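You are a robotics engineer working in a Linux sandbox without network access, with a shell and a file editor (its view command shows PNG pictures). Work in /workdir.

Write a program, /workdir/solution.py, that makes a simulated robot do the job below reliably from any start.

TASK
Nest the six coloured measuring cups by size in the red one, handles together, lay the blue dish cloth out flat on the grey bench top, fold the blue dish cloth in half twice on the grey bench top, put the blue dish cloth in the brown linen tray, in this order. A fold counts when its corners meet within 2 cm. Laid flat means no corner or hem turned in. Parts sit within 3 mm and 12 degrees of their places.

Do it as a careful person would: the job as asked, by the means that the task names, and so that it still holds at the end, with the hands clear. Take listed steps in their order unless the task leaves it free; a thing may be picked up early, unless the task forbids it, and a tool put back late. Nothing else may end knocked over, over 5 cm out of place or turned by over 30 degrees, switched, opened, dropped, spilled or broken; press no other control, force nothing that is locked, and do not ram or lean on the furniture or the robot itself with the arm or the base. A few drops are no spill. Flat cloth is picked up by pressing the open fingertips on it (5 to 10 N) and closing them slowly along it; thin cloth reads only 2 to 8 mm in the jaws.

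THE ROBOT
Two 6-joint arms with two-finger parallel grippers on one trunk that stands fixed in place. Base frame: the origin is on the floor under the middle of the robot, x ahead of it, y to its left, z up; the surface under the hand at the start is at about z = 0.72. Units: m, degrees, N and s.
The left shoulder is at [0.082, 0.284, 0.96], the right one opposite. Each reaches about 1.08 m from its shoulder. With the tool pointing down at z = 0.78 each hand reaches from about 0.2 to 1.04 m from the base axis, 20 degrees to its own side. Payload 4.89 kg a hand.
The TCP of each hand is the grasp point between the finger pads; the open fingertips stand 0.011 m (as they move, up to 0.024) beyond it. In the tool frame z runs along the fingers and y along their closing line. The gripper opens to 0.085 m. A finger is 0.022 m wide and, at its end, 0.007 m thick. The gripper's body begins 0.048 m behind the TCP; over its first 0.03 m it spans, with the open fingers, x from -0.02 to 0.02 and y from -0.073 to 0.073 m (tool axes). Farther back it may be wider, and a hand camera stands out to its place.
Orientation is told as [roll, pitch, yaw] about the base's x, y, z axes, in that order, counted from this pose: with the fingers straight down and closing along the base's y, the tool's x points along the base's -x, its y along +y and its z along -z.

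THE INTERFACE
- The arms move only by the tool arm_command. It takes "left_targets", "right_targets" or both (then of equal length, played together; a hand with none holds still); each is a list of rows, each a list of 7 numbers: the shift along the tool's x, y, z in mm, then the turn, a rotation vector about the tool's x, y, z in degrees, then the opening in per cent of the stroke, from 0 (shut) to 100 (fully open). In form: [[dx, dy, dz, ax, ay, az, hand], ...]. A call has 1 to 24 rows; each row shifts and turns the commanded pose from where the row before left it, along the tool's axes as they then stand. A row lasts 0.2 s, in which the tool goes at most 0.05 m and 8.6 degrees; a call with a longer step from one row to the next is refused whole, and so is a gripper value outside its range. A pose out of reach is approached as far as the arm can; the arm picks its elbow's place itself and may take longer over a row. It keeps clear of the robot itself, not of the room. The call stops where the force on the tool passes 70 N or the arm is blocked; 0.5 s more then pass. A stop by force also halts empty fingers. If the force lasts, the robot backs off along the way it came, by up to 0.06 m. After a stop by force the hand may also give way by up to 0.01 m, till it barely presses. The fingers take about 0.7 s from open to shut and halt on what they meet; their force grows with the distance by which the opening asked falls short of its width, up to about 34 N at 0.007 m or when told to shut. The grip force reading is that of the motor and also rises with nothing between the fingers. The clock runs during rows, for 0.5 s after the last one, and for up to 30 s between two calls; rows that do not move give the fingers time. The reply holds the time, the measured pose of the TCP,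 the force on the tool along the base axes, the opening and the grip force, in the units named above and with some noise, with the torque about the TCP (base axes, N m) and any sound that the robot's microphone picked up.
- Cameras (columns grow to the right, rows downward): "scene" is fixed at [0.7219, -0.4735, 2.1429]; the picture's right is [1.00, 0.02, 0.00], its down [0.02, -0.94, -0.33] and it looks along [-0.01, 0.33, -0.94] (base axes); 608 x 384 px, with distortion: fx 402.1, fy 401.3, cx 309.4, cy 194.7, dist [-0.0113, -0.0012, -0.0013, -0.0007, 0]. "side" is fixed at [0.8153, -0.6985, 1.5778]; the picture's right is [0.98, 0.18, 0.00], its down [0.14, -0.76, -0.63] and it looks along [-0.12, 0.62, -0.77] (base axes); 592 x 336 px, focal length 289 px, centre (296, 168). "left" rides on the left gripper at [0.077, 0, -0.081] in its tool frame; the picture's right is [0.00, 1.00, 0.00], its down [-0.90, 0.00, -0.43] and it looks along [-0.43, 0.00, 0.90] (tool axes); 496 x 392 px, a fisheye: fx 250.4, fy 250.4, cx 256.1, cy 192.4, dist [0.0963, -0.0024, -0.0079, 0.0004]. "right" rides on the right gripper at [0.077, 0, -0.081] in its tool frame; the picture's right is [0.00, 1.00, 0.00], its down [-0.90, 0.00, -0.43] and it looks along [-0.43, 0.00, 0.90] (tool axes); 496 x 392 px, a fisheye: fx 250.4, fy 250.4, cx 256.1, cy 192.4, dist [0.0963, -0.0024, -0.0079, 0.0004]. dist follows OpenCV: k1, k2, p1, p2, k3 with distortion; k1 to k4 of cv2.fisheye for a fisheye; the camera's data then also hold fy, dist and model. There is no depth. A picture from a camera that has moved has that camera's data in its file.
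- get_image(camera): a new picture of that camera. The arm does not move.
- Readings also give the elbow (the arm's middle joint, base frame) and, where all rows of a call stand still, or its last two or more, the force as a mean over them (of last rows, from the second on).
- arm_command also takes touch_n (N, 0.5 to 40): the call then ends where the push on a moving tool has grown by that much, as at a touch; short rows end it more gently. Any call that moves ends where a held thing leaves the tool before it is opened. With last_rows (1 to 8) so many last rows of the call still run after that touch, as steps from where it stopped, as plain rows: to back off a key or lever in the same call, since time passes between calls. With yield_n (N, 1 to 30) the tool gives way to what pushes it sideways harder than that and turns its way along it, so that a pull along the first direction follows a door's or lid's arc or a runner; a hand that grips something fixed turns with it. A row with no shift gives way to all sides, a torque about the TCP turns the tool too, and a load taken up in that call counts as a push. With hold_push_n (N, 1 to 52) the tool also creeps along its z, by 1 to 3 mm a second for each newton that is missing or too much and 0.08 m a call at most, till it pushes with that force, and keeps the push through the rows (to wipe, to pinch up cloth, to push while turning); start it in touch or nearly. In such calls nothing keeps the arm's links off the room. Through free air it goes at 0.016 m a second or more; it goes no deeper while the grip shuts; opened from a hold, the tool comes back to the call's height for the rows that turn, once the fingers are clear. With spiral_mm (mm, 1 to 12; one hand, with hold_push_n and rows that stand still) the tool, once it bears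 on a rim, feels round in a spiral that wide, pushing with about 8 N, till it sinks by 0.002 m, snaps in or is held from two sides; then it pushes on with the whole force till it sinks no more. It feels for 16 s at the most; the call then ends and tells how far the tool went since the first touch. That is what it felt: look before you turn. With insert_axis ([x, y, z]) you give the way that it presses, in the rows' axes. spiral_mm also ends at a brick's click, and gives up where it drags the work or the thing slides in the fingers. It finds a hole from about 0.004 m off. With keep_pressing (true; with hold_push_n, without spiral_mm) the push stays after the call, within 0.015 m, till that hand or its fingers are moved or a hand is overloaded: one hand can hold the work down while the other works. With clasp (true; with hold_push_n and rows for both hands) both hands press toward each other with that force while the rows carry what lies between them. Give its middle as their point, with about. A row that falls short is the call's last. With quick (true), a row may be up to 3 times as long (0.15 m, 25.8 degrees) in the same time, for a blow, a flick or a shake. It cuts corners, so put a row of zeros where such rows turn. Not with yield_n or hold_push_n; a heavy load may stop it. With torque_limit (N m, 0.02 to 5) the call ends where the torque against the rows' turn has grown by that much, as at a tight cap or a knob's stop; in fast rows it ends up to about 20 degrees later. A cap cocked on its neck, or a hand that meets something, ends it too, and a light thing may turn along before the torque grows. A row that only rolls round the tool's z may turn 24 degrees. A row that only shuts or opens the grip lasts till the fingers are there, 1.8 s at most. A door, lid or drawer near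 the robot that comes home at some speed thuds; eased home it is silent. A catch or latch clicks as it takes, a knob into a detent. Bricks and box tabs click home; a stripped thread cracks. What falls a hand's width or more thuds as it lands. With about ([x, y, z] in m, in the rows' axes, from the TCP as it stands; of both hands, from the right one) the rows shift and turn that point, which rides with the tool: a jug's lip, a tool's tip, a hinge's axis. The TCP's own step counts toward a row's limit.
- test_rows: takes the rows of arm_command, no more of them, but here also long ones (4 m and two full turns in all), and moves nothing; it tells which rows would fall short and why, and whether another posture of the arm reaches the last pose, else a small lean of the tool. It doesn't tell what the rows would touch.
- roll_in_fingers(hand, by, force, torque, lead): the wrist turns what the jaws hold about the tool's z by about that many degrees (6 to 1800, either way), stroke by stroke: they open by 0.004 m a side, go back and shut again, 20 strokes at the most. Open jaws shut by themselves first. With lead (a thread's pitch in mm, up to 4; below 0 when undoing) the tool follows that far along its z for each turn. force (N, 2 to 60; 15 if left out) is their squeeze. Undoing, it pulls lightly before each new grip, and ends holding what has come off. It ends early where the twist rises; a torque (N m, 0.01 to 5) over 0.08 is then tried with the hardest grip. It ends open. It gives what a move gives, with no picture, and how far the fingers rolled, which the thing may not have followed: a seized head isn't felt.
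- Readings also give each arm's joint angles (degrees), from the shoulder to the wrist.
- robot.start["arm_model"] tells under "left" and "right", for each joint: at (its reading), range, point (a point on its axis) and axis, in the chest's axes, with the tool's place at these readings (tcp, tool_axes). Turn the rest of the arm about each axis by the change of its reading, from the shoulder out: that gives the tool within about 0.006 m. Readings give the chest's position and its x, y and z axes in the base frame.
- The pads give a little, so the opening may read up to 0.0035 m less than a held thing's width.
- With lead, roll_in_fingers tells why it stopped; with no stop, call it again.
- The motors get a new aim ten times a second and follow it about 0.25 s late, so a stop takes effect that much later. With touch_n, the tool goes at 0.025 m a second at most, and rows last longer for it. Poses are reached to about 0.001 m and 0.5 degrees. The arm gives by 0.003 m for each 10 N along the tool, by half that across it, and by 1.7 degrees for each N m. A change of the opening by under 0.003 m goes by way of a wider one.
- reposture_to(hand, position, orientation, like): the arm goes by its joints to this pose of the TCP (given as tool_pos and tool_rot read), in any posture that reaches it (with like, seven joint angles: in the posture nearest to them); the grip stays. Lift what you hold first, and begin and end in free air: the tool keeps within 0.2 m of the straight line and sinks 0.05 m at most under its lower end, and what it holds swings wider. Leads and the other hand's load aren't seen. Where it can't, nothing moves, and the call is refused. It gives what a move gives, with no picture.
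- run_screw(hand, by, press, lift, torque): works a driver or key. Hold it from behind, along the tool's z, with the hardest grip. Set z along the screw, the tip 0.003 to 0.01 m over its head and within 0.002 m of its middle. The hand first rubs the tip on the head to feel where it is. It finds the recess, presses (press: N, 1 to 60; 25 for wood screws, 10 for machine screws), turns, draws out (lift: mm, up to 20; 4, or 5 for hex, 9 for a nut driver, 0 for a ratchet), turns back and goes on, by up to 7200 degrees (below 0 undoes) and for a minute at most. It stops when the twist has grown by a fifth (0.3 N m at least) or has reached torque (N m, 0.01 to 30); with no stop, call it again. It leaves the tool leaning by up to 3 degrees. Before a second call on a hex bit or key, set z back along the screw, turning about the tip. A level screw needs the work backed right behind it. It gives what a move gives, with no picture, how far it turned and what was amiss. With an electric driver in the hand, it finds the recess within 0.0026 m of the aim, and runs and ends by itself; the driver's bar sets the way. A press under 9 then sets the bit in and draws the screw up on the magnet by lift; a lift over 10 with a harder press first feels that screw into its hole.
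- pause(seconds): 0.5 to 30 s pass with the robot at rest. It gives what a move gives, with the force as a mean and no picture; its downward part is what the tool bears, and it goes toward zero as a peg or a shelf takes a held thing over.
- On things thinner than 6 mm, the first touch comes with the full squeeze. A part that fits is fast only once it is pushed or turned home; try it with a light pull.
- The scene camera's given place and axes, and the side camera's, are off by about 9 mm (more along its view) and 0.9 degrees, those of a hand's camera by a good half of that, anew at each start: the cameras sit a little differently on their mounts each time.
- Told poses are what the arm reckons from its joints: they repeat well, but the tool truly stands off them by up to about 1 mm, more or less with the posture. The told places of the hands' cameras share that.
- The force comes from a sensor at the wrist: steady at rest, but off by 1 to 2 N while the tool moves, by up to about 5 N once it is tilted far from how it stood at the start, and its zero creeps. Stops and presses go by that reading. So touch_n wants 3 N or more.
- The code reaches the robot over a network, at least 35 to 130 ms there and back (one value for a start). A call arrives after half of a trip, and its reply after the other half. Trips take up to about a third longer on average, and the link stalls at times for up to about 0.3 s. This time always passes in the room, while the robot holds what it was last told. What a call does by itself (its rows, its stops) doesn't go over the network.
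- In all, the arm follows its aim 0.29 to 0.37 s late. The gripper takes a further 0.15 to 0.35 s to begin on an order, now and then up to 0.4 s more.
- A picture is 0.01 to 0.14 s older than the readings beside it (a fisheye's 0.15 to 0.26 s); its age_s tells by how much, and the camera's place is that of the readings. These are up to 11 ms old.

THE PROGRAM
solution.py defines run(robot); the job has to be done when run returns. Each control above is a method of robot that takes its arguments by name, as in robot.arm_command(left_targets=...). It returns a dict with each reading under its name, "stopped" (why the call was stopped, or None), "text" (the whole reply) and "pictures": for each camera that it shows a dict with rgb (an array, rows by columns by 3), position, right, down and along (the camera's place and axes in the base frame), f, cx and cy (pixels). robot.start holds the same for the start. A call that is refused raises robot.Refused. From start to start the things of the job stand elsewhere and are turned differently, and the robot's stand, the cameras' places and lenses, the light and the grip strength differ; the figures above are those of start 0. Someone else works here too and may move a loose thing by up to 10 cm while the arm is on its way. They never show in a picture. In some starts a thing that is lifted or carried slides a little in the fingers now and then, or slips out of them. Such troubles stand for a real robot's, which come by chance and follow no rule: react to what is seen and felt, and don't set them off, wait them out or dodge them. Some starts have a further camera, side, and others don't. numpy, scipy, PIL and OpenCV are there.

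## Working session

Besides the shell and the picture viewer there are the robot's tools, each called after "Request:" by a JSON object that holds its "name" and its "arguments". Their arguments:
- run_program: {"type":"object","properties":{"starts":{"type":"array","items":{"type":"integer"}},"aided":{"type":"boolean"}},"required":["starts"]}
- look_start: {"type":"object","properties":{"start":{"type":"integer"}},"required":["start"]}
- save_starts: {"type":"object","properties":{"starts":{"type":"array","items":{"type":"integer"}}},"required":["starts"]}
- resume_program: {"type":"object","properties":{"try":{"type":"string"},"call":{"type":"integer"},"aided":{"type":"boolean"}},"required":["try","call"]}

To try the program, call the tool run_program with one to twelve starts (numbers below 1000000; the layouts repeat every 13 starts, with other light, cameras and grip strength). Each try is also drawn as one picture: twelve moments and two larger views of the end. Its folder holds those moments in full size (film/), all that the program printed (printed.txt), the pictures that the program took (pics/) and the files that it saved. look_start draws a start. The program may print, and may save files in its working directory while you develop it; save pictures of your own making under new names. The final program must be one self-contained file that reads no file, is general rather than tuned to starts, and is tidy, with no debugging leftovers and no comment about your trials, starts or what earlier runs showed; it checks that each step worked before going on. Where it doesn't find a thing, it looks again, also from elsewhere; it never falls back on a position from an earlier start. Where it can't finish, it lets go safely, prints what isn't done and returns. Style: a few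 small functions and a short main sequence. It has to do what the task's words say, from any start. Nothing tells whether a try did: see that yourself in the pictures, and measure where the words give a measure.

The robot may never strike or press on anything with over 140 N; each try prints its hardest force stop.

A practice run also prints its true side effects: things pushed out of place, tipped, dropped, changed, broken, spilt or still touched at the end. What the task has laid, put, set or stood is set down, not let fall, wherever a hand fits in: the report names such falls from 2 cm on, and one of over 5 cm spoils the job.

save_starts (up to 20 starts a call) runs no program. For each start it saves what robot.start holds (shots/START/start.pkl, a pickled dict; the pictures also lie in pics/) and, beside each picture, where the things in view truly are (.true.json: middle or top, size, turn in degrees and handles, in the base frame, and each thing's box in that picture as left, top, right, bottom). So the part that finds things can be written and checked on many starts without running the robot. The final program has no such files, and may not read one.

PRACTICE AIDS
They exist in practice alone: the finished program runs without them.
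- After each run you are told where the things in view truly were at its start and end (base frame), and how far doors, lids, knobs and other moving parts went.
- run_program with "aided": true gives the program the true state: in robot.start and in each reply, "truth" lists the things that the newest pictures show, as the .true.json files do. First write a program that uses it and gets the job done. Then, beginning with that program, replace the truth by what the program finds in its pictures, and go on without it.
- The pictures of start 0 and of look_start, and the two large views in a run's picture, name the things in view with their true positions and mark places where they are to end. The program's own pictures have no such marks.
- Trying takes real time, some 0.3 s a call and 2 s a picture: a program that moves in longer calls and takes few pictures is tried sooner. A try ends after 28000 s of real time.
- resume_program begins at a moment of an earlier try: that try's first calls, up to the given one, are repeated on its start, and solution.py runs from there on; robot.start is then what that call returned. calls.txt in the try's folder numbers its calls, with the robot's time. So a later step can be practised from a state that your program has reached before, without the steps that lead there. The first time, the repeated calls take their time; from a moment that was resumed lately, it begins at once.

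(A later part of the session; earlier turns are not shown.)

```bash
cd /workdir; cat src/bench.py src/cloth_see.py src/cloth_do.py
```

```text
BENCH_Z = 0.72
TRAY_SIDE, TRAY_WALL, TRAY_FLOOR = 0.22, 0.03, 0.005
Tray = namedtuple("Tray", "middle yaw")


def bench_grid(xs, ys, height=0.0, cell=0.002):
    x, y = np.meshgrid(np.arange(*xs, cell), np.arange(*ys, cell), indexing="ij")
    return np.stack([x, y, np.full(x.shape, BENCH_Z + height)], axis=-1)


def find_edge(colours):
    """The x of the bench top's near edge, or None."""
    grid = bench_grid((0.3, 0.66), (-0.42, 0.1))
    strips = cv2.blur(colours.view.sample(grid, colours.rgb), (15, 1))
    shown = colours.view.sample(grid, np.ones_like(colours.light)) > 0.99
    step = np.linalg.norm(np.log(strips[4:] + 1) - np.log(strips[:-4] + 1), axis=2) * (shown[4:] & shown[:-4])
    clear = np.percentile(step, 40, axis=1)
    return grid[2 + clear.argmax(), 0, 0] if clear.max() > 0.05 else None


def wooden_patches(colours, edge, height):
    """The brown patches on the bench, each as its points at that height."""
    grid = bench_grid((edge + 0.01, edge + 0.62), (-0.68, 0.55), height)
    brown = colours.view.sample(grid, colours.like(25, 26, 0.22).astype(np.float32)) > 0.5
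    labels, count = ndimage.label(ndimage.binary_fill_holes(cv2.morphologyEx(brown.astype(np.uint8), cv2.MORPH_OPEN, np.ones((3, 3)))))
    return [grid[labels == label] for label in np.nonzero(np.bincount(labels.ravel()) > 4000)[0] if label]


def find_tray(colours, edge):
    """The tray by its rim, or None. The rim's far sides count, since the near ones are seen with their wall."""
    for points in wooden_patches(colours, edge, TRAY_WALL):
        _, sides, angle = cv2.minAreaRect(points[:, :2].astype(np.float32))
        if all(-0.015 < side - TRAY_SIDE < 0.035 for side in sides):
            yaw = wrap(4 * angle) / 4
            middle = (BENCH_Z + TRAY_FLOOR) * UP
            for axis in (heading(yaw), heading(yaw + 90)):
                low, high = np.min(points @ axis), np.max(points @ axis)
                share = ramp(colours.view.pos @ axis - (low + high) / 2, 0.3)
                middle = middle + axis * (share * (low + TRAY_SIDE / 2) + (1 - share) * (high - TRAY_SIDE / 2))
            return Tray(middle, yaw)


def find_board(colours, edge, tray):
    """The middle of the board's side that faces the tray, or None."""
    patches = [p for p in wooden_patches(colours, edge, 0) if p[:, 1].min() > tray.middle[1] + TRAY_SIDE]
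    if patches:
        points = max(patches, key=len)
        xs = np.unique(points[:, 0])
        return np.array([np.median(xs), np.median([points[points[:, 0] == x, 1].min() for x in xs]), BENCH_Z])


class Bench:
    """The bench top's near edge, the tray, and the lane for the cloth between the tray and the cups' board."""

    def __init__(self, rig):
        self.edge = self.tray = self.board = None
        for aim in ((0.53, -0.08), (0.66, -0.15), (0.45, -0.15), (0.7, 0.0)):
            colours = Colours(rig.look("right", np.array([*aim, BENCH_Z]), 0.5))
            self.edge = self.edge or find_edge(colours)
            if self.edge and self.update(colours):
                return
        raise Stuck("the bench, its board and the tray can't be made out")

    def update(self, colours):
        """Takes over what this picture shows of the tray and the board; tells whether both are known."""
        self.tray = find_tray(colours, self.edge) or self.tray
        if self.tray and self.board is None:
            self.board = find_board(colours, self.edge, self.tray)
        return self.board is not None

    @property
    def cups(self):
        return self.board + [0.04, 0.2, 0.04]

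    @property
    def lane(self):
        turned = np.radians(self.tray.yaw)
        return (self.board[1] + self.tray.middle[1] + TRAY_SIDE / 2 * (np.cos(turned) + abs(np.sin(turned)))) / 2

    def at(self, x, height=0.0):
        return np.array([x, self.lane, BENCH_Z + height])

    def clear(self, point):
        """How far a fingertip at this point is from the tray and from the bench's edge."""
        off = (point - self.tray.middle) @ turn(UP, self.tray.yaw)
        return min(np.abs(off[:2]).max() - TRAY_SIDE / 2, point[0] - self.edge + 0.012)


SIDE = 0.33                            # the cloth's side
CELL = 0.002                           # grain of the top views
Corner = namedtuple("Corner", "pos hems kind fit")     # hems: along the stripes, then across them


def stripes(across):
    """How blue the cloth is at this distance from the hem that has a blue stripe."""
    return np.clip((0.0128 - np.abs((across + 0.0042 + 0.0198) % 0.0396 - 0.0198)) / 0.004 + 0.5, 0, 1)


def blueness(rgb):
    """From 0 to 1 for each pixel: how much it has the blue of the cloth."""
    logs = np.log(rgb.astype(np.float32) + 6)
    logs -= np.median(logs[::4, ::4].reshape(-1, 3) - logs[::4, ::4, 1].reshape(-1, 1), axis=0)
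    tint = np.minimum(logs[..., 2] - logs[..., 0], 3.0 * (logs[..., 1] - logs[..., 0]))
    return np.clip((cv2.GaussianBlur(tint, (0, 0), 0.5) - 0.15) / 0.42, 0, 1)


def disc(radius):
    size = 2 * int(round(radius / CELL)) + 1
    return cv2.getStructuringElement(cv2.MORPH_ELLIPSE, (size, size))


class TopView:
    """The cloth as seen from straight above, on a grid round a point of the bench."""

    def __init__(self, view, middle, reach=0.32):
        count = int(reach / CELL)
        self.origin = np.asarray(middle, float) - [count * CELL, count * CELL, 0]
        self.points = self.place(np.stack(np.mgrid[:2 * count + 1, :2 * count + 1], -1))
        blue = view.sample(self.points, blueness(view.rgb))
        solid = cv2.morphologyEx((blue > 0.6).astype(np.uint8), cv2.MORPH_OPEN, np.ones((2, 2), np.uint8))
        labels, count = ndimage.label(cv2.morphologyEx(solid, cv2.MORPH_CLOSE, disc(0.014)))
        sizes = np.bincount(labels.ravel(), minlength=2)[1:]
        self.mask = ndimage.binary_fill_holes(labels == 1 + sizes.argmax())
        self.blue = blue * cv2.dilate(self.mask.astype(np.uint8), disc(0.024))
        self.area = self.mask.sum() * CELL ** 2
        self.body = self.points[self.mask]

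    def place(self, cells):
        cells = np.asarray(cells, float)
        return self.origin + np.concatenate([cells * CELL, np.zeros_like(cells[..., :1])], -1)

    def at(self, points, image=None):
        cells = (np.asarray(points) - self.origin)[..., 1::-1] / CELL
        return value_at(self.blue if image is None else image, cells)


def corner_pattern(along, across, kind):
    """Expected blue and its weight round a corner, by the distances from its two hems."""
    inside = np.clip(along / 0.004 + 0.5, 0, 1) * np.clip(across / 0.004 + 0.5, 0, 1)
    weight = (np.minimum(along, across) > -0.028) & (np.maximum(along, across) < 0.075) & (along + across < 0.095)
    return inside * stripes(SIDE - across if kind else across), weight * (0.4 + (np.hypot(along, across) < 0.04))


def refine_corner(top, pos, angle, kind, hand):
    """The corner nearest to a rough guess, with how well it fits (1 is perfect)."""
    along, across = np.meshgrid(*[np.arange(-0.027, 0.075, CELL)] * 2)
    blue, weight = corner_pattern(along, across, kind)
    along, across, blue, weight = (v[weight > 0] for v in (along, across, blue, weight))
    soft = cv2.GaussianBlur(top.blue, (0, 0), 0.6)

    def hems(x):
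        return heading(np.degrees(x[2])), heading(np.degrees(x[2]) + 90 * hand)

    def misfit(x):
        first, second = hems(x)
        return top.at([x[0], x[1], 0] + along[:, None] * first + across[:, None] * second, soft) - blue

    x, left = solve(misfit, np.array([pos[0], pos[1], np.radians(angle)]), 0.5, rounds=6)
    return Corner(np.array([x[0], x[1], pos[2]]), hems(x), kind, 1 - np.average(left ** 2, weights=weight) / 0.25)


def find_corners(top, least=0.6):
    """The corners that lie open on the bench, best first."""
    rows, cols = np.nonzero(top.mask)
    if not len(rows):
        return []
    padded = np.pad(top.blue, 60)[rows.min():rows.max() + 121, cols.min():cols.max() + 121][::2, ::2]
    offsets = np.stack(np.mgrid[-22:23, -22:23], -1) * 2 * CELL
    scores, guesses = [], []
    for angle, kind, hand in itertools.product(range(0, 360, 6), (0, 1), (1, -1)):
        blue, weight = corner_pattern(offsets @ heading(angle)[:2], offsets @ heading(angle + 90 * hand)[:2], kind)
        error = (cv2.matchTemplate(padded ** 2, weight.astype(np.float32), cv2.TM_CCORR) + np.sum(weight * blue ** 2)
                 - 2 * cv2.matchTemplate(padded, (weight * blue).astype(np.float32), cv2.TM_CCORR))
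        scores.append(1 - error / weight.sum() / 0.25)
        guesses.append((angle, kind, hand))
    best, which = np.max(scores, axis=0), np.argmax(scores, axis=0)
    peaks = np.argwhere((best == ndimage.maximum_filter(best, 9)) & (best > least - 0.15))
    corners = [refine_corner(top, top.place(2 * cell + [rows.min() - 16, cols.min() - 16]), *guesses[which[tuple(cell)]])
               for cell in peaks]
    kept = []
    for corner in sorted(corners, key=lambda c: -c.fit):
        if corner.fit > least and all(np.linalg.norm(corner.pos - c.pos) > 0.05 for c in kept):
            kept.append(corner)
    return kept


def find_tips(top):
    """The points where the cloth's outline sticks out, as (place, direction into the cloth, bluntness)."""
    outline = max(cv2.findContours(top.mask.astype(np.uint8), cv2.RETR_EXTERNAL, cv2.CHAIN_APPROX_NONE)[0], key=len)
    cells = outline[:, 0, ::-1]
    window = disc(0.05).astype(np.float32)
    cover = cv2.filter2D(top.mask.astype(np.float32), -1, window / window.sum())[cells[:, 0], cells[:, 1]]
    tips = []
    for i in np.argsort(cover):
        place = top.place(cells[i])
        if cover[i] < 0.52 and all(np.linalg.norm(place - tip[0]) > 0.06 for tip in tips):
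            near = top.body[np.linalg.norm(top.body - place, axis=1) < 0.055]
            tips.append((place, unit(near.mean(axis=0) - place), cover[i]))
    return tips


# A pinch: where the fingers meet, the way from the outer to the inner finger, the gap to start from,
# the way that the cloth's body lies (for a corner), and how promising it is.
Grip = namedtuple("Grip", "pos inward gap body worth")
PINCH_GAP = 0.05


def corner_grip(corner, hem):
    """A pinch that closes along one hem of a corner."""
    along, body = corner.hems[hem], corner.hems[1 - hem]
    return Grip(corner.pos + (0.006 + PINCH_GAP) * along + 0.008 * body, along, PINCH_GAP, body, corner.fit)


def tip_grip(place, inward, bluntness):
    return Grip(place + 0.03 * inward, inward, 0.044, None, 1.05 - bluntness)


def start_of(grip):
    """Where the TCP begins a pinch: a corner is drawn in towards the inner finger, which stays in place."""
    return grip.pos - grip.inward * grip.gap / 2 * (grip.body is not None)


def pinch_axes(hand, grip, final_yaw=0.0):
    """Tool axes for a pinch, such that the hand has the final yaw once the cloth is spanned along y."""
    yaw = bearing(grip.inward) + 90 * OUTWARD[hand] + final_yaw
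    if grip.body is None:
        yaw = wrap(2 * yaw) / 2
    return leaned(hand, grip.pos + 0.06 * UP, down(yaw), grip.inward, 24)


def tip_pose(place, rot, gap, height=0.0):
    """The TCP's position with the fingertips' lowest edge that high over a place."""
    return place + (height + 0.011 * abs(rot[2, 0])) * UP - tip_reach(gap) * rot[:, 2]


def pinch(rig, grips, axes, force=7):
    """Presses the open fingertips on the cloth and closes them; tells whether each hand has caught it."""
    rig.move({h: [(tip_pose(start_of(g), axes[h], g.gap, 0.10), axes[h], g.gap),
                  (tip_pose(start_of(g), axes[h], g.gap, 0.006), None, None)] for h, g in grips.items()})
    paths = {}
    for h, g in grips.items():
        shift = g.pos - start_of(g)
        paths[h] = STILL * 3 + [(rig.pos(h) + shift * np.clip((i - 1) / 8, 0, 1), None, g.gap * max(1 - i / 8, 0))
                                for i in range(1, 10)] + STILL
    rig.move(paths, hold_push_n=force)
    say('pinch', {h: (rig.width(h), rig.pos(h).tolist(), rig.force(h).tolist()) for h in grips}, rig.now['time_s'], rig.now['stopped'])
    return {h: rig.width(h) > 0.0006 for h in grips}


def spread_open(rig, grips, force=3):
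    """Opens the pinches while pressing lightly, so that the outer fingers smooth the corners out."""
    paths = {}
    for h in grips:
        out = rig.rot(h)[:, 1] * np.sign(rig.rot(h)[1, 1]) * OUTWARD[h] * PINCH_GAP / 2
        paths[h] = STILL * 2 + [(rig.pos(h) + out * np.clip((i - 1) / 6, 0, 1), None, PINCH_GAP * min(i / 6, 1))
                                for i in range(1, 8)]
    rig.move(paths, hold_push_n=force)
    rig.move({h: [(rig.pos(h) + 0.09 * UP, None, None)] for h in grips})


def usable(hand, grip, bench):
    """Whether a hand can make this pinch, on the bench top and clear of the tray."""
    rot = pinch_axes(hand, grip)
    fingers = [start_of(grip) + s * grip.inward * (grip.gap / 2 + 0.007) + t * np.cross(UP, grip.inward)
               for s in (-1, 1) for t in (-0.011, 0.011)]
    return reaches(hand, grip.pos + 0.06 * UP, rot) and all(bench.free(p) > 0.001 for p in fingers)


def corner_pairs(corners):
    """Pairs of pinches on two corners that look like the ends of one hem."""
    for a, b in itertools.permutations(corners, 2):
        way, span = unit(b.pos - a.pos), np.linalg.norm(b.pos - a.pos)
        for hem in (0, 1):
            straight = min(a.hems[hem] @ way, -b.hems[hem] @ way)
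            if 0.2 < span < SIDE + 0.02 and straight > 0.6 and a.hems[1 - hem] @ b.hems[1 - hem] > 0:
                worth = 0.4 + 0.2 * straight + 0.1 * ((a.kind == b.kind) == (hem == 0))
                yield {"left": corner_grip(a, hem), "right": corner_grip(b, hem)}, worth


def choose_grips(top, corners, bench, held):
    """The most promising two pinches for opening the cloth further; held are the places last let go of."""
    tips = [tip_grip(*tip) for tip in find_tips(top)]
    tips += [Grip(c.pos + 0.022 * (c.hems[0] + c.hems[1]), unit(c.hems[0] + c.hems[1]), 0.044, None, c.fit)
             for c in corners]
    pairs = list(corner_pairs(corners)) + [({"left": a, "right": b}, 0) for a, b in itertools.permutations(tips, 2)]

    def promise(pair):
        grips, worth = pair
        apart = grips["left"].pos - grips["right"].pos
        again = sum(np.linalg.norm(g.pos - p) < 0.09 for g in grips.values() for p in held)
        return (worth + sum(g.worth for g in grips.values()) - 0.25 * again + 0.1 * unit(apart)[1]
                + min(np.linalg.norm(apart), 0.24) - 5 * max(np.linalg.norm(apart) - SIDE, 0))

    for grips, _ in sorted(pairs, key=promise, reverse=True):
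        if (grips["left"].pos[1] > grips["right"].pos[1] and all(usable(h, g, bench) for h, g in grips.items())
                and room_between({h: (g.pos, pinch_axes(h, g)) for h, g in grips.items()}) > 0.01):
            return grips


def both(bench, x, height, span, pitch=0.0, gap=None):
    """A waypoint for each hand, side by side over the lane with the fingertips at x and that high."""
    points = {}
    for h in HANDS:
        tip = np.array([x, bench.lane + OUTWARD[h] * span / 2, bench.z + height])
        rot = down(0, pitch)
        for _ in range(2):
            rot = leaned(h, tip - 0.024 * rot[:, 2], down(0, pitch), np.array([0.0, 1.0, 0.0]))
        points[h] = (tip - 0.024 * rot[:, 2], rot, gap)
    return points


def together(*points):
    return {h: [p[h] for p in points] for h in HANDS}


def pull_taut(rig, most):
    """Parts the hands until the cloth between them is taut; gives their distance."""
    span = rig.pos("left")[1] - rig.pos("right")[1]
    if span < most - 0.005:
        stopped = rig.move({h: [(rig.pos(h) + [0, OUTWARD[h] * (most - span) / 2, 0], None, None)] for h in HANDS},
                           step=0.003, touch_n=3)
        span = rig.pos("left")[1] - rig.pos("right")[1]
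        say('taut', span, stopped, rig.force('left'), rig.force('right'))
        span -= 0.012 * bool(stopped)
    return span
```

```bash
cd /workdir; cat src/dbg.py src/exph.py src/exp5.py src/exp10h.py src/exp10.py src/exp11.py src/exp13.py; cat t7.py data.py mock.py
```

```text
import pickle, time
LOG = []
def say(*a):
    with open('out.txt', 'a') as f:
        print(*[np.round(x, 4).tolist() if isinstance(x, (np.ndarray, float)) else x for x in a], file=f)
def cloth(arms):
    for th in getattr(arms, 'shot', arms.now).get('truth', []):
        if th['name'] == 'blue dish cloth':
            return th
def thing(arms, name):
    for th in arms.robot.start.get('truth', []) + getattr(arms, 'shot', {}).get('truth', []):
        if th['name'] == name:
            return th
def snap(arms, cam, tag):
    p = arms.picture(cam)
    LOG.append((tag, cam, {**arms.now, **arms.shot}))
    c = cloth(arms)
    say('pic', len(LOG) - 1, tag, cam, arms.now['time_s'], c and (c['own_corners'], c['lies_open'], c['top_z']))
    pickle.dump(LOG, open('log.pkl', 'wb'))
    return c
_move = Arms.move
def _checked(self, paths, **k):
    s = _move(self, paths, **k)
    for h, path in paths.items():
        goal = [p for p, _, _ in path if p is not None]
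        if 'touch_n' not in k and (s or (goal and np.linalg.norm(goal[-1] - self.pos(h)) > 0.012)):
            say('!!SHORT', h, self.now['time_s'], np.array(goal[-1] if goal else [0]), self.pos(h), s, self.now['text'][:200].replace('\n', '|'))
    return s
Arms.move = _checked
def draw(v, top, cs):
    im = v.sample(top.points)[:, :, ::-1].copy()
    px = lambda q: tuple(int(round(a)) for a in ((q - top.origin)[1::-1] / CELL))
    for k in cs:
        for h, col in zip(k.hems, ((0, 255, 0), (255, 0, 255))): cv2.line(im, px(k.pos), px(k.pos + 0.03 * h), col, 1)
        cv2.putText(im, '%d:%d' % (k.kind, k.fit * 100), px(k.pos), 0, 0.35, (0, 0, 0), 1)
    c = cloth(RIG[0])
    for k in (c['own_corners'] if c else []): cv2.circle(im, px(np.array(k)), 2, (0, 0, 255), -1)
    return im
NPIC = [0]
def mark(im, top, grips, tag):
    px = lambda q: tuple(int(round(a)) for a in ((q - top.origin)[1::-1] / CELL))
    for h, g in (grips or {}).items():
        s = start_of(g); cv2.line(im, px(s - g.inward * g.gap / 2), px(s + g.inward * g.gap / 2), (0, 255, 255) if h == 'left' else (0, 128, 255), 2)
    cv2.imwrite('top_%02d_%s.png' % (NPIC[0], tag), im[20:-20, 20:-20]); NPIC[0] += 1
RIG = []
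_view = Rig.view
def _logged(self, hand):
    RIG[:] = [self]
    v = _view(self, hand)
    LOG.append(('view', hand, {**self.now, **self.shot, 'mount': self.mount[hand]}))
    pickle.dump(LOG, open('log.pkl', 'wb'))
    return v
Rig.view = _logged
def report(rig, colours, name, cup):
    t = [t for t in rig.shot.get('truth', []) if t['name'] == name + ' nesting cup']
    line = ['cup', len(LOG) - 1, name]
    if cup:
        line += ['fit %.2f tilt %.0f' % (cup.fit, tilt_of(cup)), cup.rim.round(3), '%.0f' % bearing(cup.axes[:, 0])]
        if t:
            t = t[0]; p = np.array(t['centre']) - (t['size'][0] - t['size'][1]) / 2 * heading(t['yaw']) + 0.028 * UP
            line += ['err', ((cup.rim - p) * 1000).round(1), '%.1f' % wrap(bearing(cup.axes[:, 0]) - t['yaw']), t['tilt']]
    say(*line)
class Bench:
    def __init__(self, rig):
        b = thing(rig, 'grey bench top')['top']; self.z = 0.72; self.edge = b[0] - 0.345
        tr = thing(rig, 'linen tray'); a = np.radians(tr['yaw'])
        self.tray, self.tray_yaw = np.array(tr['top']), tr['yaw']
        self.board = b[1] + 0.1675 if thing(rig, 'drying board') is None else thing(rig, 'drying board')['centre'][1] - 0.1675
        self.lane = (self.board + tr['top'][1] + 0.11 * (abs(np.cos(a)) + abs(np.sin(a)))) / 2
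    def free(self, p):
        d = p - self.tray
        return min(max(abs(d @ heading(self.tray_yaw)), abs(d @ heading(self.tray_yaw + 90))) - 0.11, p[0] - self.edge + 0.012)
def sides(c):
    oc = np.array(c['own_corners'])
    return np.round(np.linalg.norm(oc - np.roll(oc, 1, 0), axis=1), 3)
def see(rig, bench, x, tag):
    mid = np.array([x, bench.lane, bench.z + 0.001])
    v = rig.look('right', mid, 0.5)
    top = TopView(v, mid); cs = find_corners(top, 0.8)
    im = draw(v, top, cs); c = cloth(rig)
    say('SEE', tag, rig.now['time_s'], 'open', c['lies_open'], sides(c), c['own_corners'], 'area', top.area / SIDE ** 2, [(k.kind, round(float(k.fit), 2), k.pos[:2].round(3).tolist()) for k in cs])
    return top, cs, im

def fresh(robot):
    robot.start = {**robot.start, **robot.pause(seconds=0.5)}
    rig = Rig.__new__(Rig); Arms.__init__(rig, robot)
    rig.mount = {h: (np.zeros(6), 9) for h in HANDS}
    rig.move({h: [(PARK[h], down(), STROKE)] + STILL * 2 for h in HANDS})
    for h in HANDS:
        rig.view(h); robot.start['truth'] = robot.start.get('truth', []) + rig.shot['truth']
    rig.picture('scene'); robot.start['truth'] += rig.shot['truth']
    return rig
def own(rig):
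    return np.array(cloth(rig)['own_corners'])
class Bench:
    def __init__(self, rig):
        b = thing(rig, 'grey bench top')['top']; self.z = 0.72; self.edge = b[0] - 0.345
        tr = thing(rig, 'linen tray'); a = np.radians(tr['yaw'])
        self.tray, self.tray_yaw = np.array(tr['top']), tr['yaw']
        self.board = b[1] + 0.1675 if thing(rig, 'drying board') is None else thing(rig, 'drying board')['centre'][1] - 0.1675
        self.lane = (self.board + tr['top'][1] + 0.11 * (abs(np.cos(a)) + abs(np.sin(a)))) / 2
    def free(self, p):
        d = p - self.tray
        return min(max(abs(d @ heading(self.tray_yaw)), abs(d @ heading(self.tray_yaw + 90))) - 0.11, p[0] - self.edge + 0.012)
def sides(c):
    oc = np.array(c['own_corners'])
    return np.round(np.linalg.norm(oc - np.roll(oc, 1, 0), axis=1), 3)
def see(rig, bench, x, tag):
    mid = np.array([x, bench.lane, bench.z + 0.001])
    v = rig.look('right', mid, 0.5)
    top = TopView(v, mid); cs = find_corners(top, 0.8)
    im = draw(v, top, cs); c = cloth(rig)
    say('SEE', tag, rig.now['time_s'], 'open', c['lies_open'], sides(c), c['own_corners'], 'area', top.area / SIDE ** 2, [(k.kind, round(float(k.fit), 2), k.pos[:2].round(3).tolist()) for k in cs])
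    return top, cs, im
def lay(rig, bench, grips, away, var):
    exact = grips['left'].body is not None
    span = min(np.linalg.norm(grips['left'].pos - grips['right'].pos), 0.28)
    e = bench.edge
    up = {h: (rig.pos(h) + 0.12 * UP, None, None) for h in HANDS}
    x = e + 0.05 if away else 0.88
    rig.move(together(up, both(bench, x, 0.37 if exact else 0.42, span - 0.01)), step=0.04)
    span = pull_taut(rig, 0.235 if exact else 0.28)
    if 'side' in rig.robot.start['pictures']: snap(rig, 'side', 'hang')
    if away:
        far = max(e + 0.335, 0.84)
        if exact:
            rig.move(together(both(bench, e - 0.04, 0.36, span), both(bench, e - 0.04, 0.27, span), both(bench, e + 0.12, 0.19, span), both(bench, far - 0.06, 0.05, span), both(bench, far, 0.006, span)), step=0.035)
        else:
            rig.move(together(both(bench, e - 0.05, 0.42, span), both(bench, e - 0.05, 0.25, span), both(bench, e + 0.12, 0.13, span), both(bench, e + 0.46, 0.05, span), both(bench, e + 0.36, 0.03, span)), step=0.04)
    else:
        near = max(e + 0.02, 0.50)
        if var == 0:
            rig.move(together(both(bench, x, 0.34, span), both(bench, near + 0.08, 0.08, span), both(bench, near, 0.006, span)), step=0.03)
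        elif var == 1:
            rig.move(together(both(bench, x + 0.06, 0.36, span), both(bench, x + 0.06, 0.36, span)))
            rig.move(together(both(bench, x - 0.06, 0.33, span), both(bench, near + 0.12, 0.12, span)), step=0.12, spin=20, quick=True)
            rig.move(together(both(bench, near + 0.05, 0.05, span), both(bench, near, 0.006, span)), step=0.03)
        else:
            rig.move(together(both(bench, x + 0.08, 0.36, span), both(bench, x - 0.1, 0.28, span), both(bench, near + 0.08, 0.12, span), both(bench, near, 0.006, span)), step=0.049)
    say('laid', away, exact, var, span, [rig.width(h) for h in HANDS])
    held = [level(rig.pos(h)) + bench.z * UP for h in HANDS]
    if exact:
        spread_open(rig, grips)
    else:
        rig.move({h: [(None, None, 0.045), (rig.pos(h) + 0.09 * UP, None, None)] for h in HANDS})
    return held
def run(robot):
    t0 = time.time()
    rig = Rig(robot); bench = Bench(rig)
    var = int(robot.start['left_tool_pos'][0] * 1e4) % 3
    say('edge', bench.edge, 'lane', bench.lane, rig.mount)
    held = []; x = max(bench.edge + 0.2, 0.65)
    for n in range(5):
        top, cs, im = see(rig, bench, x, n)
        grips = choose_grips(top, cs, bench, held) if n < 4 else None
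        mark(im, top, grips, 'p%d' % n)
        if grips is None or sides(cloth(rig)).min() > 0.322 and n > 2: break
        ok = pinch(rig, grips, {h: pinch_axes(h, g) for h, g in grips.items()})
        if not all(ok.values()):
            rig.move({h: [(None, None, 0.045), (rig.pos(h) + 0.09 * UP, None, None)] for h in HANDS})
            held = [grips[h].pos for h in HANDS if not ok[h]]
            continue
        g = grips['left']
        away = True if g.body is None else np.cross(g.inward, g.body)[2] < 0
        held = lay(rig, bench, grips, away, var)
    print(round(time.time() - t0))
def gaps(rig):
    c = own(rig); return np.round([np.linalg.norm(c[i] - c[j]) for i, j in itertools.combinations(range(4), 2)], 3)
def pair(middle, yaw, half, splay, lean=0.0, gap=0.0, cam=1):
    ahead = heading(yaw); side = np.cross(UP, ahead); out = {}
    for h in HANDS:
        rot = turn(side, -lean) @ turn(ahead, -OUTWARD[h] * splay) @ down(yaw - 90 * OUTWARD[h] * cam)
        out[h] = (tip_pose(middle + OUTWARD[h] * half * side, rot, gap), rot, gap)
    return out
def close(rig, hands, gap, force=7, n=10):
    rig.move({h: STILL * 3 + [(None, None, gap * (1 - i / n)) for i in range(1, n + 1)] + STILL * 2 for h in hands}, hold_push_n=force)
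    say('pinch', {h: (rig.width(h), rig.pos(h).tolist(), rig.force(h).tolist()) for h in hands}, rig.now['time_s'], rig.now['stopped'])
def fold(rig, bench, middle, yaw, half, splay, cam, x_end, gap=0.07, lean=35):
    P = lambda m, y, lean=0, gap=0.0: pair(m, y, half, splay, lean, gap, cam)
    at = lambda x, z: np.array([x, bench.lane, bench.z + z])
    rig.move(together(P(middle + 0.1 * UP, yaw, 0, gap), P(middle + 0.006 * UP, yaw, 0, gap)))
    close(rig, HANDS, gap)
    snap(rig, 'right', 'pinch'); snap(rig, 'left', 'pinch')
    top = middle + 0.16 * UP; start = at(x_end + 0.28, 0.16)
    rig.move(together(P(top, yaw), *[P(top + (start - top) * t, yaw * (1 - t), lean * t * t) for t in np.linspace(0, 1, 13)[1:]]), step=0.025)
    snap(rig, 'side', 'hang')
    rig.move(together(*[P(at(x_end + 0.28 * (1 - t), 0.014 + 0.136 * (1 - t ** 1.8)), 0, lean) for t in np.linspace(0.07, 1, 15)], P(at(x_end, 0.014), 0, lean)), step=0.04)
    snap(rig, 'right', 'down')
    rig.move(together(*[P(at(x_end - dx, z), 0, lean, 0.018) for dx, z in ((0, 0.016), (0, 0.016), (0.04, 0.03), (0.05, 0.12))]), step=0.02)
def run(robot):
    rig = fresh(robot); bench = Bench(rig)
    c = own(rig); c[:, 2] = bench.z + 0.002; c = c[np.argsort(-c[:, 1])]
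    way = unit(c[:2].mean(0) - c[2:].mean(0))
    fold(rig, bench, c.mean(0) + 0.084 * np.cross(UP, way), bearing(way), 0.058, 16, 1, 0.56)
    top, cs, im = see(rig, bench, 0.64, 'fold2'); mark(im, top, None, 'fold2'); say('GAPS', gaps(rig))
def run(robot):
    robot.start = {**robot.start, **robot.pause(seconds=0.5)}
    rig = Rig.__new__(Rig); Arms.__init__(rig, robot); rig.gap = {h: 0.0 for h in HANDS}
    def step(d, gap, tag):
        rig.move({h: [(rig.pos(h) + d + (gap - rig.gap[h]) / 2 * rig.rot(h)[:, 1] * np.sign(rig.rot(h)[2, 1]), None, gap)] + STILL for h in HANDS}, step=0.008)
        say(tag, rig.now['stopped'], [(rig.width(h), rig.force(h).tolist()) for h in HANDS])
        snap(rig, 'right', tag)
    step(np.zeros(3), 0.04, 'open')
    step(np.array([-0.06, 0, 0]), 0.04, 'back')
    step(np.array([-0.01, 0, 0.06]), 0.04, 'up')
    rig = fresh(robot); bench = Bench(rig)
    top, cs, im = see(rig, bench, 0.64, 'fold2'); mark(im, top, None, 'fold2'); say('GAPS', gaps(rig))
def scoop(h, lip, yaw, lean, gap, splay=0.0):
    ahead = heading(yaw); rot = turn(np.cross(UP, ahead), -lean) @ turn(ahead, -OUTWARD[h] * splay) @ down(yaw - 90 * OUTWARD[h])
    up = rot[:, 1] * np.sign(rot[:, 1] @ ahead)
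    return lip + gap / 2 * up - tip_reach(gap) * rot[:, 2] + (0.011 * abs(rot[2, 0]) + 0.007 * up[2]) * UP, rot, gap
def into_tray(rig, bench, splay, off, h='right'):
    yaw = wrap(4 * bench.tray_yaw) / 4; a = heading(yaw); c = level(bench.tray) + 0.725 * UP + off * np.cross(UP, a)
    S = lambda p, g=0.0: scoop(h, p, yaw, 35, g, splay)
    end = c - 0.058 * a + 0.012 * UP; start = c + 0.16 * a + 0.14 * UP
    rig.move({h: [(rig.pos(h) + [0.06, 0, 0.1], None, None), (rig.pos(h) + [0.12, 0, 0.2], None, None), S(start + 0.05 * UP), S(start)] + STILL}, step=0.025)
    snap(rig, 'side', 'hang')
    rig.move({h: [S(level(start + (end - start) * t) + (end[2] + 0.128 * (1 - t ** 1.8)) * UP) for t in np.linspace(0.08, 1, 12)] + STILL}, step=0.04)
    snap(rig, h, 'down')
    rig.move({h: [S(end, g) for g in (0.015, 0.03, 0.045, 0.045)]})
    rig.go(h, rig.pos(h) - 0.09 * rig.rot(h)[:, 2], step=0.012)
    snap(rig, h, 'back')
def run(robot):
    rig = fresh(robot); bench = Bench(rig)
    nose = np.array([0.531, -0.065, 0.7215]); yaw = -3; a = heading(yaw); s = np.cross(UP, a)
    A = lambda d, z, g: scoop('left', nose + 0.062 * s + d * a + z * UP, yaw, 35, g, 20)
    B = lambda d, z, g: scoop('right', nose - 0.015 * s + d * a + z * UP, yaw, 45, g, 18)
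    print(room_between({'left': A(0, 0.02, 0), 'right': B(0.03, 0, 0.045)}))
    rig.move({'left': [A(-0.03, 0.08, 0.045), A(-0.03, 0, 0.045)], 'right': [B(-0.05, 0.08, 0.045), B(-0.05, 0.0, 0.045)]})
    rig.move({'left': [A(0.008, 0, 0.045)] + STILL}, step=0.01)
    rig.move({'left': [A(0.008, 0, g) for g in np.linspace(0.04, 0, 8)] + STILL * 2})
    snap(rig, 'right', 'shut'); say(rig.width('left'), rig.force('left'))
    rig.move({'left': [A(0.015, 0.028, 0)] + STILL}, step=0.008)
    snap(rig, 'right', 'up')
    rig.move({'right': [B(0.036, 0.0, 0.045), B(0.038, 0.006, 0.045)] + STILL}, step=0.012)
    snap(rig, 'right', 'in')
    rig.move({'right': [B(0.038, 0.006, g) for g in np.linspace(0.04, 0, 8)] + STILL * 2})
    snap(rig, 'right', 'shut'); say(rig.width('right'), rig.force('right'))
    rig.move({'left': [A(0.015, 0.028, 0.035)] * 3 + [A(-0.04, 0.04, 0.035), A(-0.05, 0.12, 0.035), (PARK['left'], down(), None)]})
    into_tray(rig, bench, 18, -0.015)
    v = rig.look('right', level(bench.tray) + 0.725 * UP, 0.3); say('GAPS', gaps(rig), own(rig))
from data import *
import sys,os
np.set_printoptions(precision=1,suppress=True,linewidth=200)
for run in sorted(glob.glob('runs/008_*')):
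    k=int(run.split('start')[1]); _,T0=start_view(k); e0=T0['grey bench top']['top'][0]-0.345
    out=str(k)
    for i,tag,cam,v,T,r in run_views(os.path.basename(run)):
        if cam=='right':
            C=Colours(v); e=find_edge(C); tr=find_tray(C,e0); t=T.get('linen tray',T0['linen tray'])
            b=tr and find_board(C,e0,tr)
            out+=' | %s %s %s %s'%(e and round((e-e0)*1000), tr and ((tr.middle-t['top'])*1000)[:2], tr and round(wrap(4*(tr.yaw-t['yaw']))/4,1), b is not None and round((b[1]-T0['drying board']['centre'][1]+.1675)*1000,1))
    print(out)
"""Offline picture sets with truth."""
import pickle,json,glob
from lib0 import *
def start_view(n,cam='left'):
    S=pickle.load(open(f'shots/{n}/start.pkl','rb')); p=S['pictures'][cam]; v=View(p)
    if cam in HANDS:
        ro=S[cam+'_tool_rot']; v.pos,v.axes=mounted(np.array(S[cam+'_tool_pos']),down(ro[2],ro[1],ro[0]),find_mount(p)[0])
    T={}
    for f in glob.glob(f'shots/{n}/pics/*.true.json'):
        for t in json.load(open(f))['things']: T[t['name']]=t
    return v,T
def run_views(run):
    for i,(tag,cam,r) in enumerate(pickle.load(open('runs/'+run+'/log.pkl','rb'))):
        v=View(r['pictures'][cam])
        if 'mount' in r:
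            ro=r[cam+'_tool_rot']; v.pos,v.axes=mounted(np.array(r[cam+'_tool_pos']),down(ro[2],ro[1],ro[0]),r['mount'][0])
        yield i,tag,cam,v,{t['name']:t for t in r.get('truth',[])},r
def true_rim(t):
    p=np.array(t['centre'])-(t['size'][0]-t['size'][1])/2*heading(t['yaw']); p[2]+=0.028
    return p
NAMES='red orange yellow green blue purple'.split()
def draw_cup(im,v,cup,nested=False,S=1):
    pts,_,_,m=cup_outline(cup,v.pos)
    for p,k in zip(v.pixels(cup.rim+pts@cup.axes.T),m): cv2.circle(im,tuple(((p+0.5)*S-0.5).round().astype(int)),1,(255,255,0) if k else (255,255,255),-1)
"""Kinematic smoke test: mock.py START [flat] -- runs solution.py on a fake robot with a planar picture of the start."""
import sys, os, pickle, json, glob, runpy
sys.path.insert(0, '/workdir')
from lib0 import *
n = int(sys.argv[1]); mode = sys.argv[2] if len(sys.argv) > 2 else 'heap'
S = pickle.load(open(f'/workdir/shots/{n}/start.pkl', 'rb'))
T = {}
for f in glob.glob(f'/workdir/shots/{n}/pics/*.true.json'):
    for t in json.load(open(f))['things']: T[t['name']] = t
class Refused(Exception): pass
class Mock:
    Refused = Refused
    def __init__(s):
        s.start = dict(S); s.start['truth'] = list(T.values()); s.now = {k: v for k, v in S.items() if k != 'pictures'}; s.calls = 0
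        s.pose = {h: [np.array(S[h + '_tool_pos']), down(*np.array(S[h + '_tool_rot'])[::-1])] for h in HANDS}
    def reply(s, **k):
        s.calls += 1
        if s.calls > 1500: raise SystemExit('too many calls')
        for h in HANDS:
            s.now[h + '_tool_pos'] = s.pose[h][0].tolist(); s.now[h + '_tool_rot'] = Rot.from_matrix(s.pose[h][1] @ DOWN).as_euler('xyz', degrees=True).tolist()
        return {**s.now, 'stopped': None, 'text': '', 'pictures': {}, 'truth': s.start['truth'], **k}
    def arm_command(s, left_targets=None, right_targets=None, quick=False, **k):
        assert set(k) <= {'touch_n', 'hold_push_n', 'last_rows', 'yield_n', 'spiral_mm', 'keep_pressing', 'about', 'insert_axis'}, k
        R = {h: r for h, r in zip(HANDS, (left_targets, right_targets)) if r is not None}
        assert len({len(r) for r in R.values()}) == 1 and 1 <= len(next(iter(R.values()))) <= 24
        json.dumps(R); json.dumps(k)
        for i in range(len(next(iter(R.values())))):
            for h, rows in R.items():
                r = np.array(rows[i]); f = 3 if quick else 1
                assert np.linalg.norm(r[:3]) <= 50 * f and np.linalg.norm(r[3:6]) <= 8.6 * f and 0 <= r[6] <= 100, r
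                p, m = s.pose[h]; s.pose[h] = [p + m @ r[:3] / 1000, m @ Rot.from_rotvec(r[3:6], degrees=True).as_matrix()]
                s.now[h + '_finger_gap'] = max(r[6] / 100 * 0.0852, 0.002)
                j = list(s.now[h + '_joint angles']); j[-1] -= OUTWARD[h] * r[5]; s.now[h + '_joint angles'] = j
                if abs(j[-1]) > 178 and False or abs(wrist_roll(h, *s.pose[h])) > 175: print('roll', s.calls, h)
                if stretch(h, *s.pose[h]) > 0.815: print('reach', s.calls, h, s.pose[h][0].round(3), round(stretch(h, *s.pose[h]), 3))
            if room_between(s.pose) < 0: print('crowd', s.calls, round(room_between(s.pose), 3), [s.pose[h][0].round(2) for h in HANDS])
            s.now['time_s'] += 0.2
        s.now['time_s'] += 0.6
        return s.reply()
    def pause(s, seconds): return s.reply()
    def get_image(s, camera):
        p = dict(S['pictures'][camera])
        if camera in HANDS:
            mount = find_mount(p)[0] if camera not in MOUNT else MOUNT[camera]; MOUNT[camera] = mount
            v = View(p); v.pos, v.axes = mounted(*s.pose[camera], mount)
            h, w = v.rgb.shape[:2]; pts = v.on_plane(np.stack(np.meshgrid(np.arange(w), np.arange(h)), -1), 0.73)
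            im = View(S['pictures']['side' if 'side' in S['pictures'] else 'scene']).sample(pts)
            if mode == 'flat':
                c = np.array(T['blue dish cloth']['centre']); u = (pts - c) @ heading(3) + SIDE / 2; t = (pts - c) @ heading(93) + SIDE / 2
                inside = (u > 0) & (u < SIDE) & (t > 0) & (t < SIDE); b = stripes(t)[..., None]
                im[inside] = (b * [48, 79, 130] + (1 - b) * 150)[inside]
            p['rgb'] = im
        return {'pictures': {camera: p}, 'truth': s.start['truth']}
MOUNT = {}
os.makedirs('/tmp/mock', exist_ok=True); os.chdir('/tmp/mock'); os.system('rm -f /tmp/mock/*')
m = Mock(); runpy.run_path('/workdir/solution.py')['run'](m); print('calls', m.calls, 'time', round(m.now['time_s']))
```

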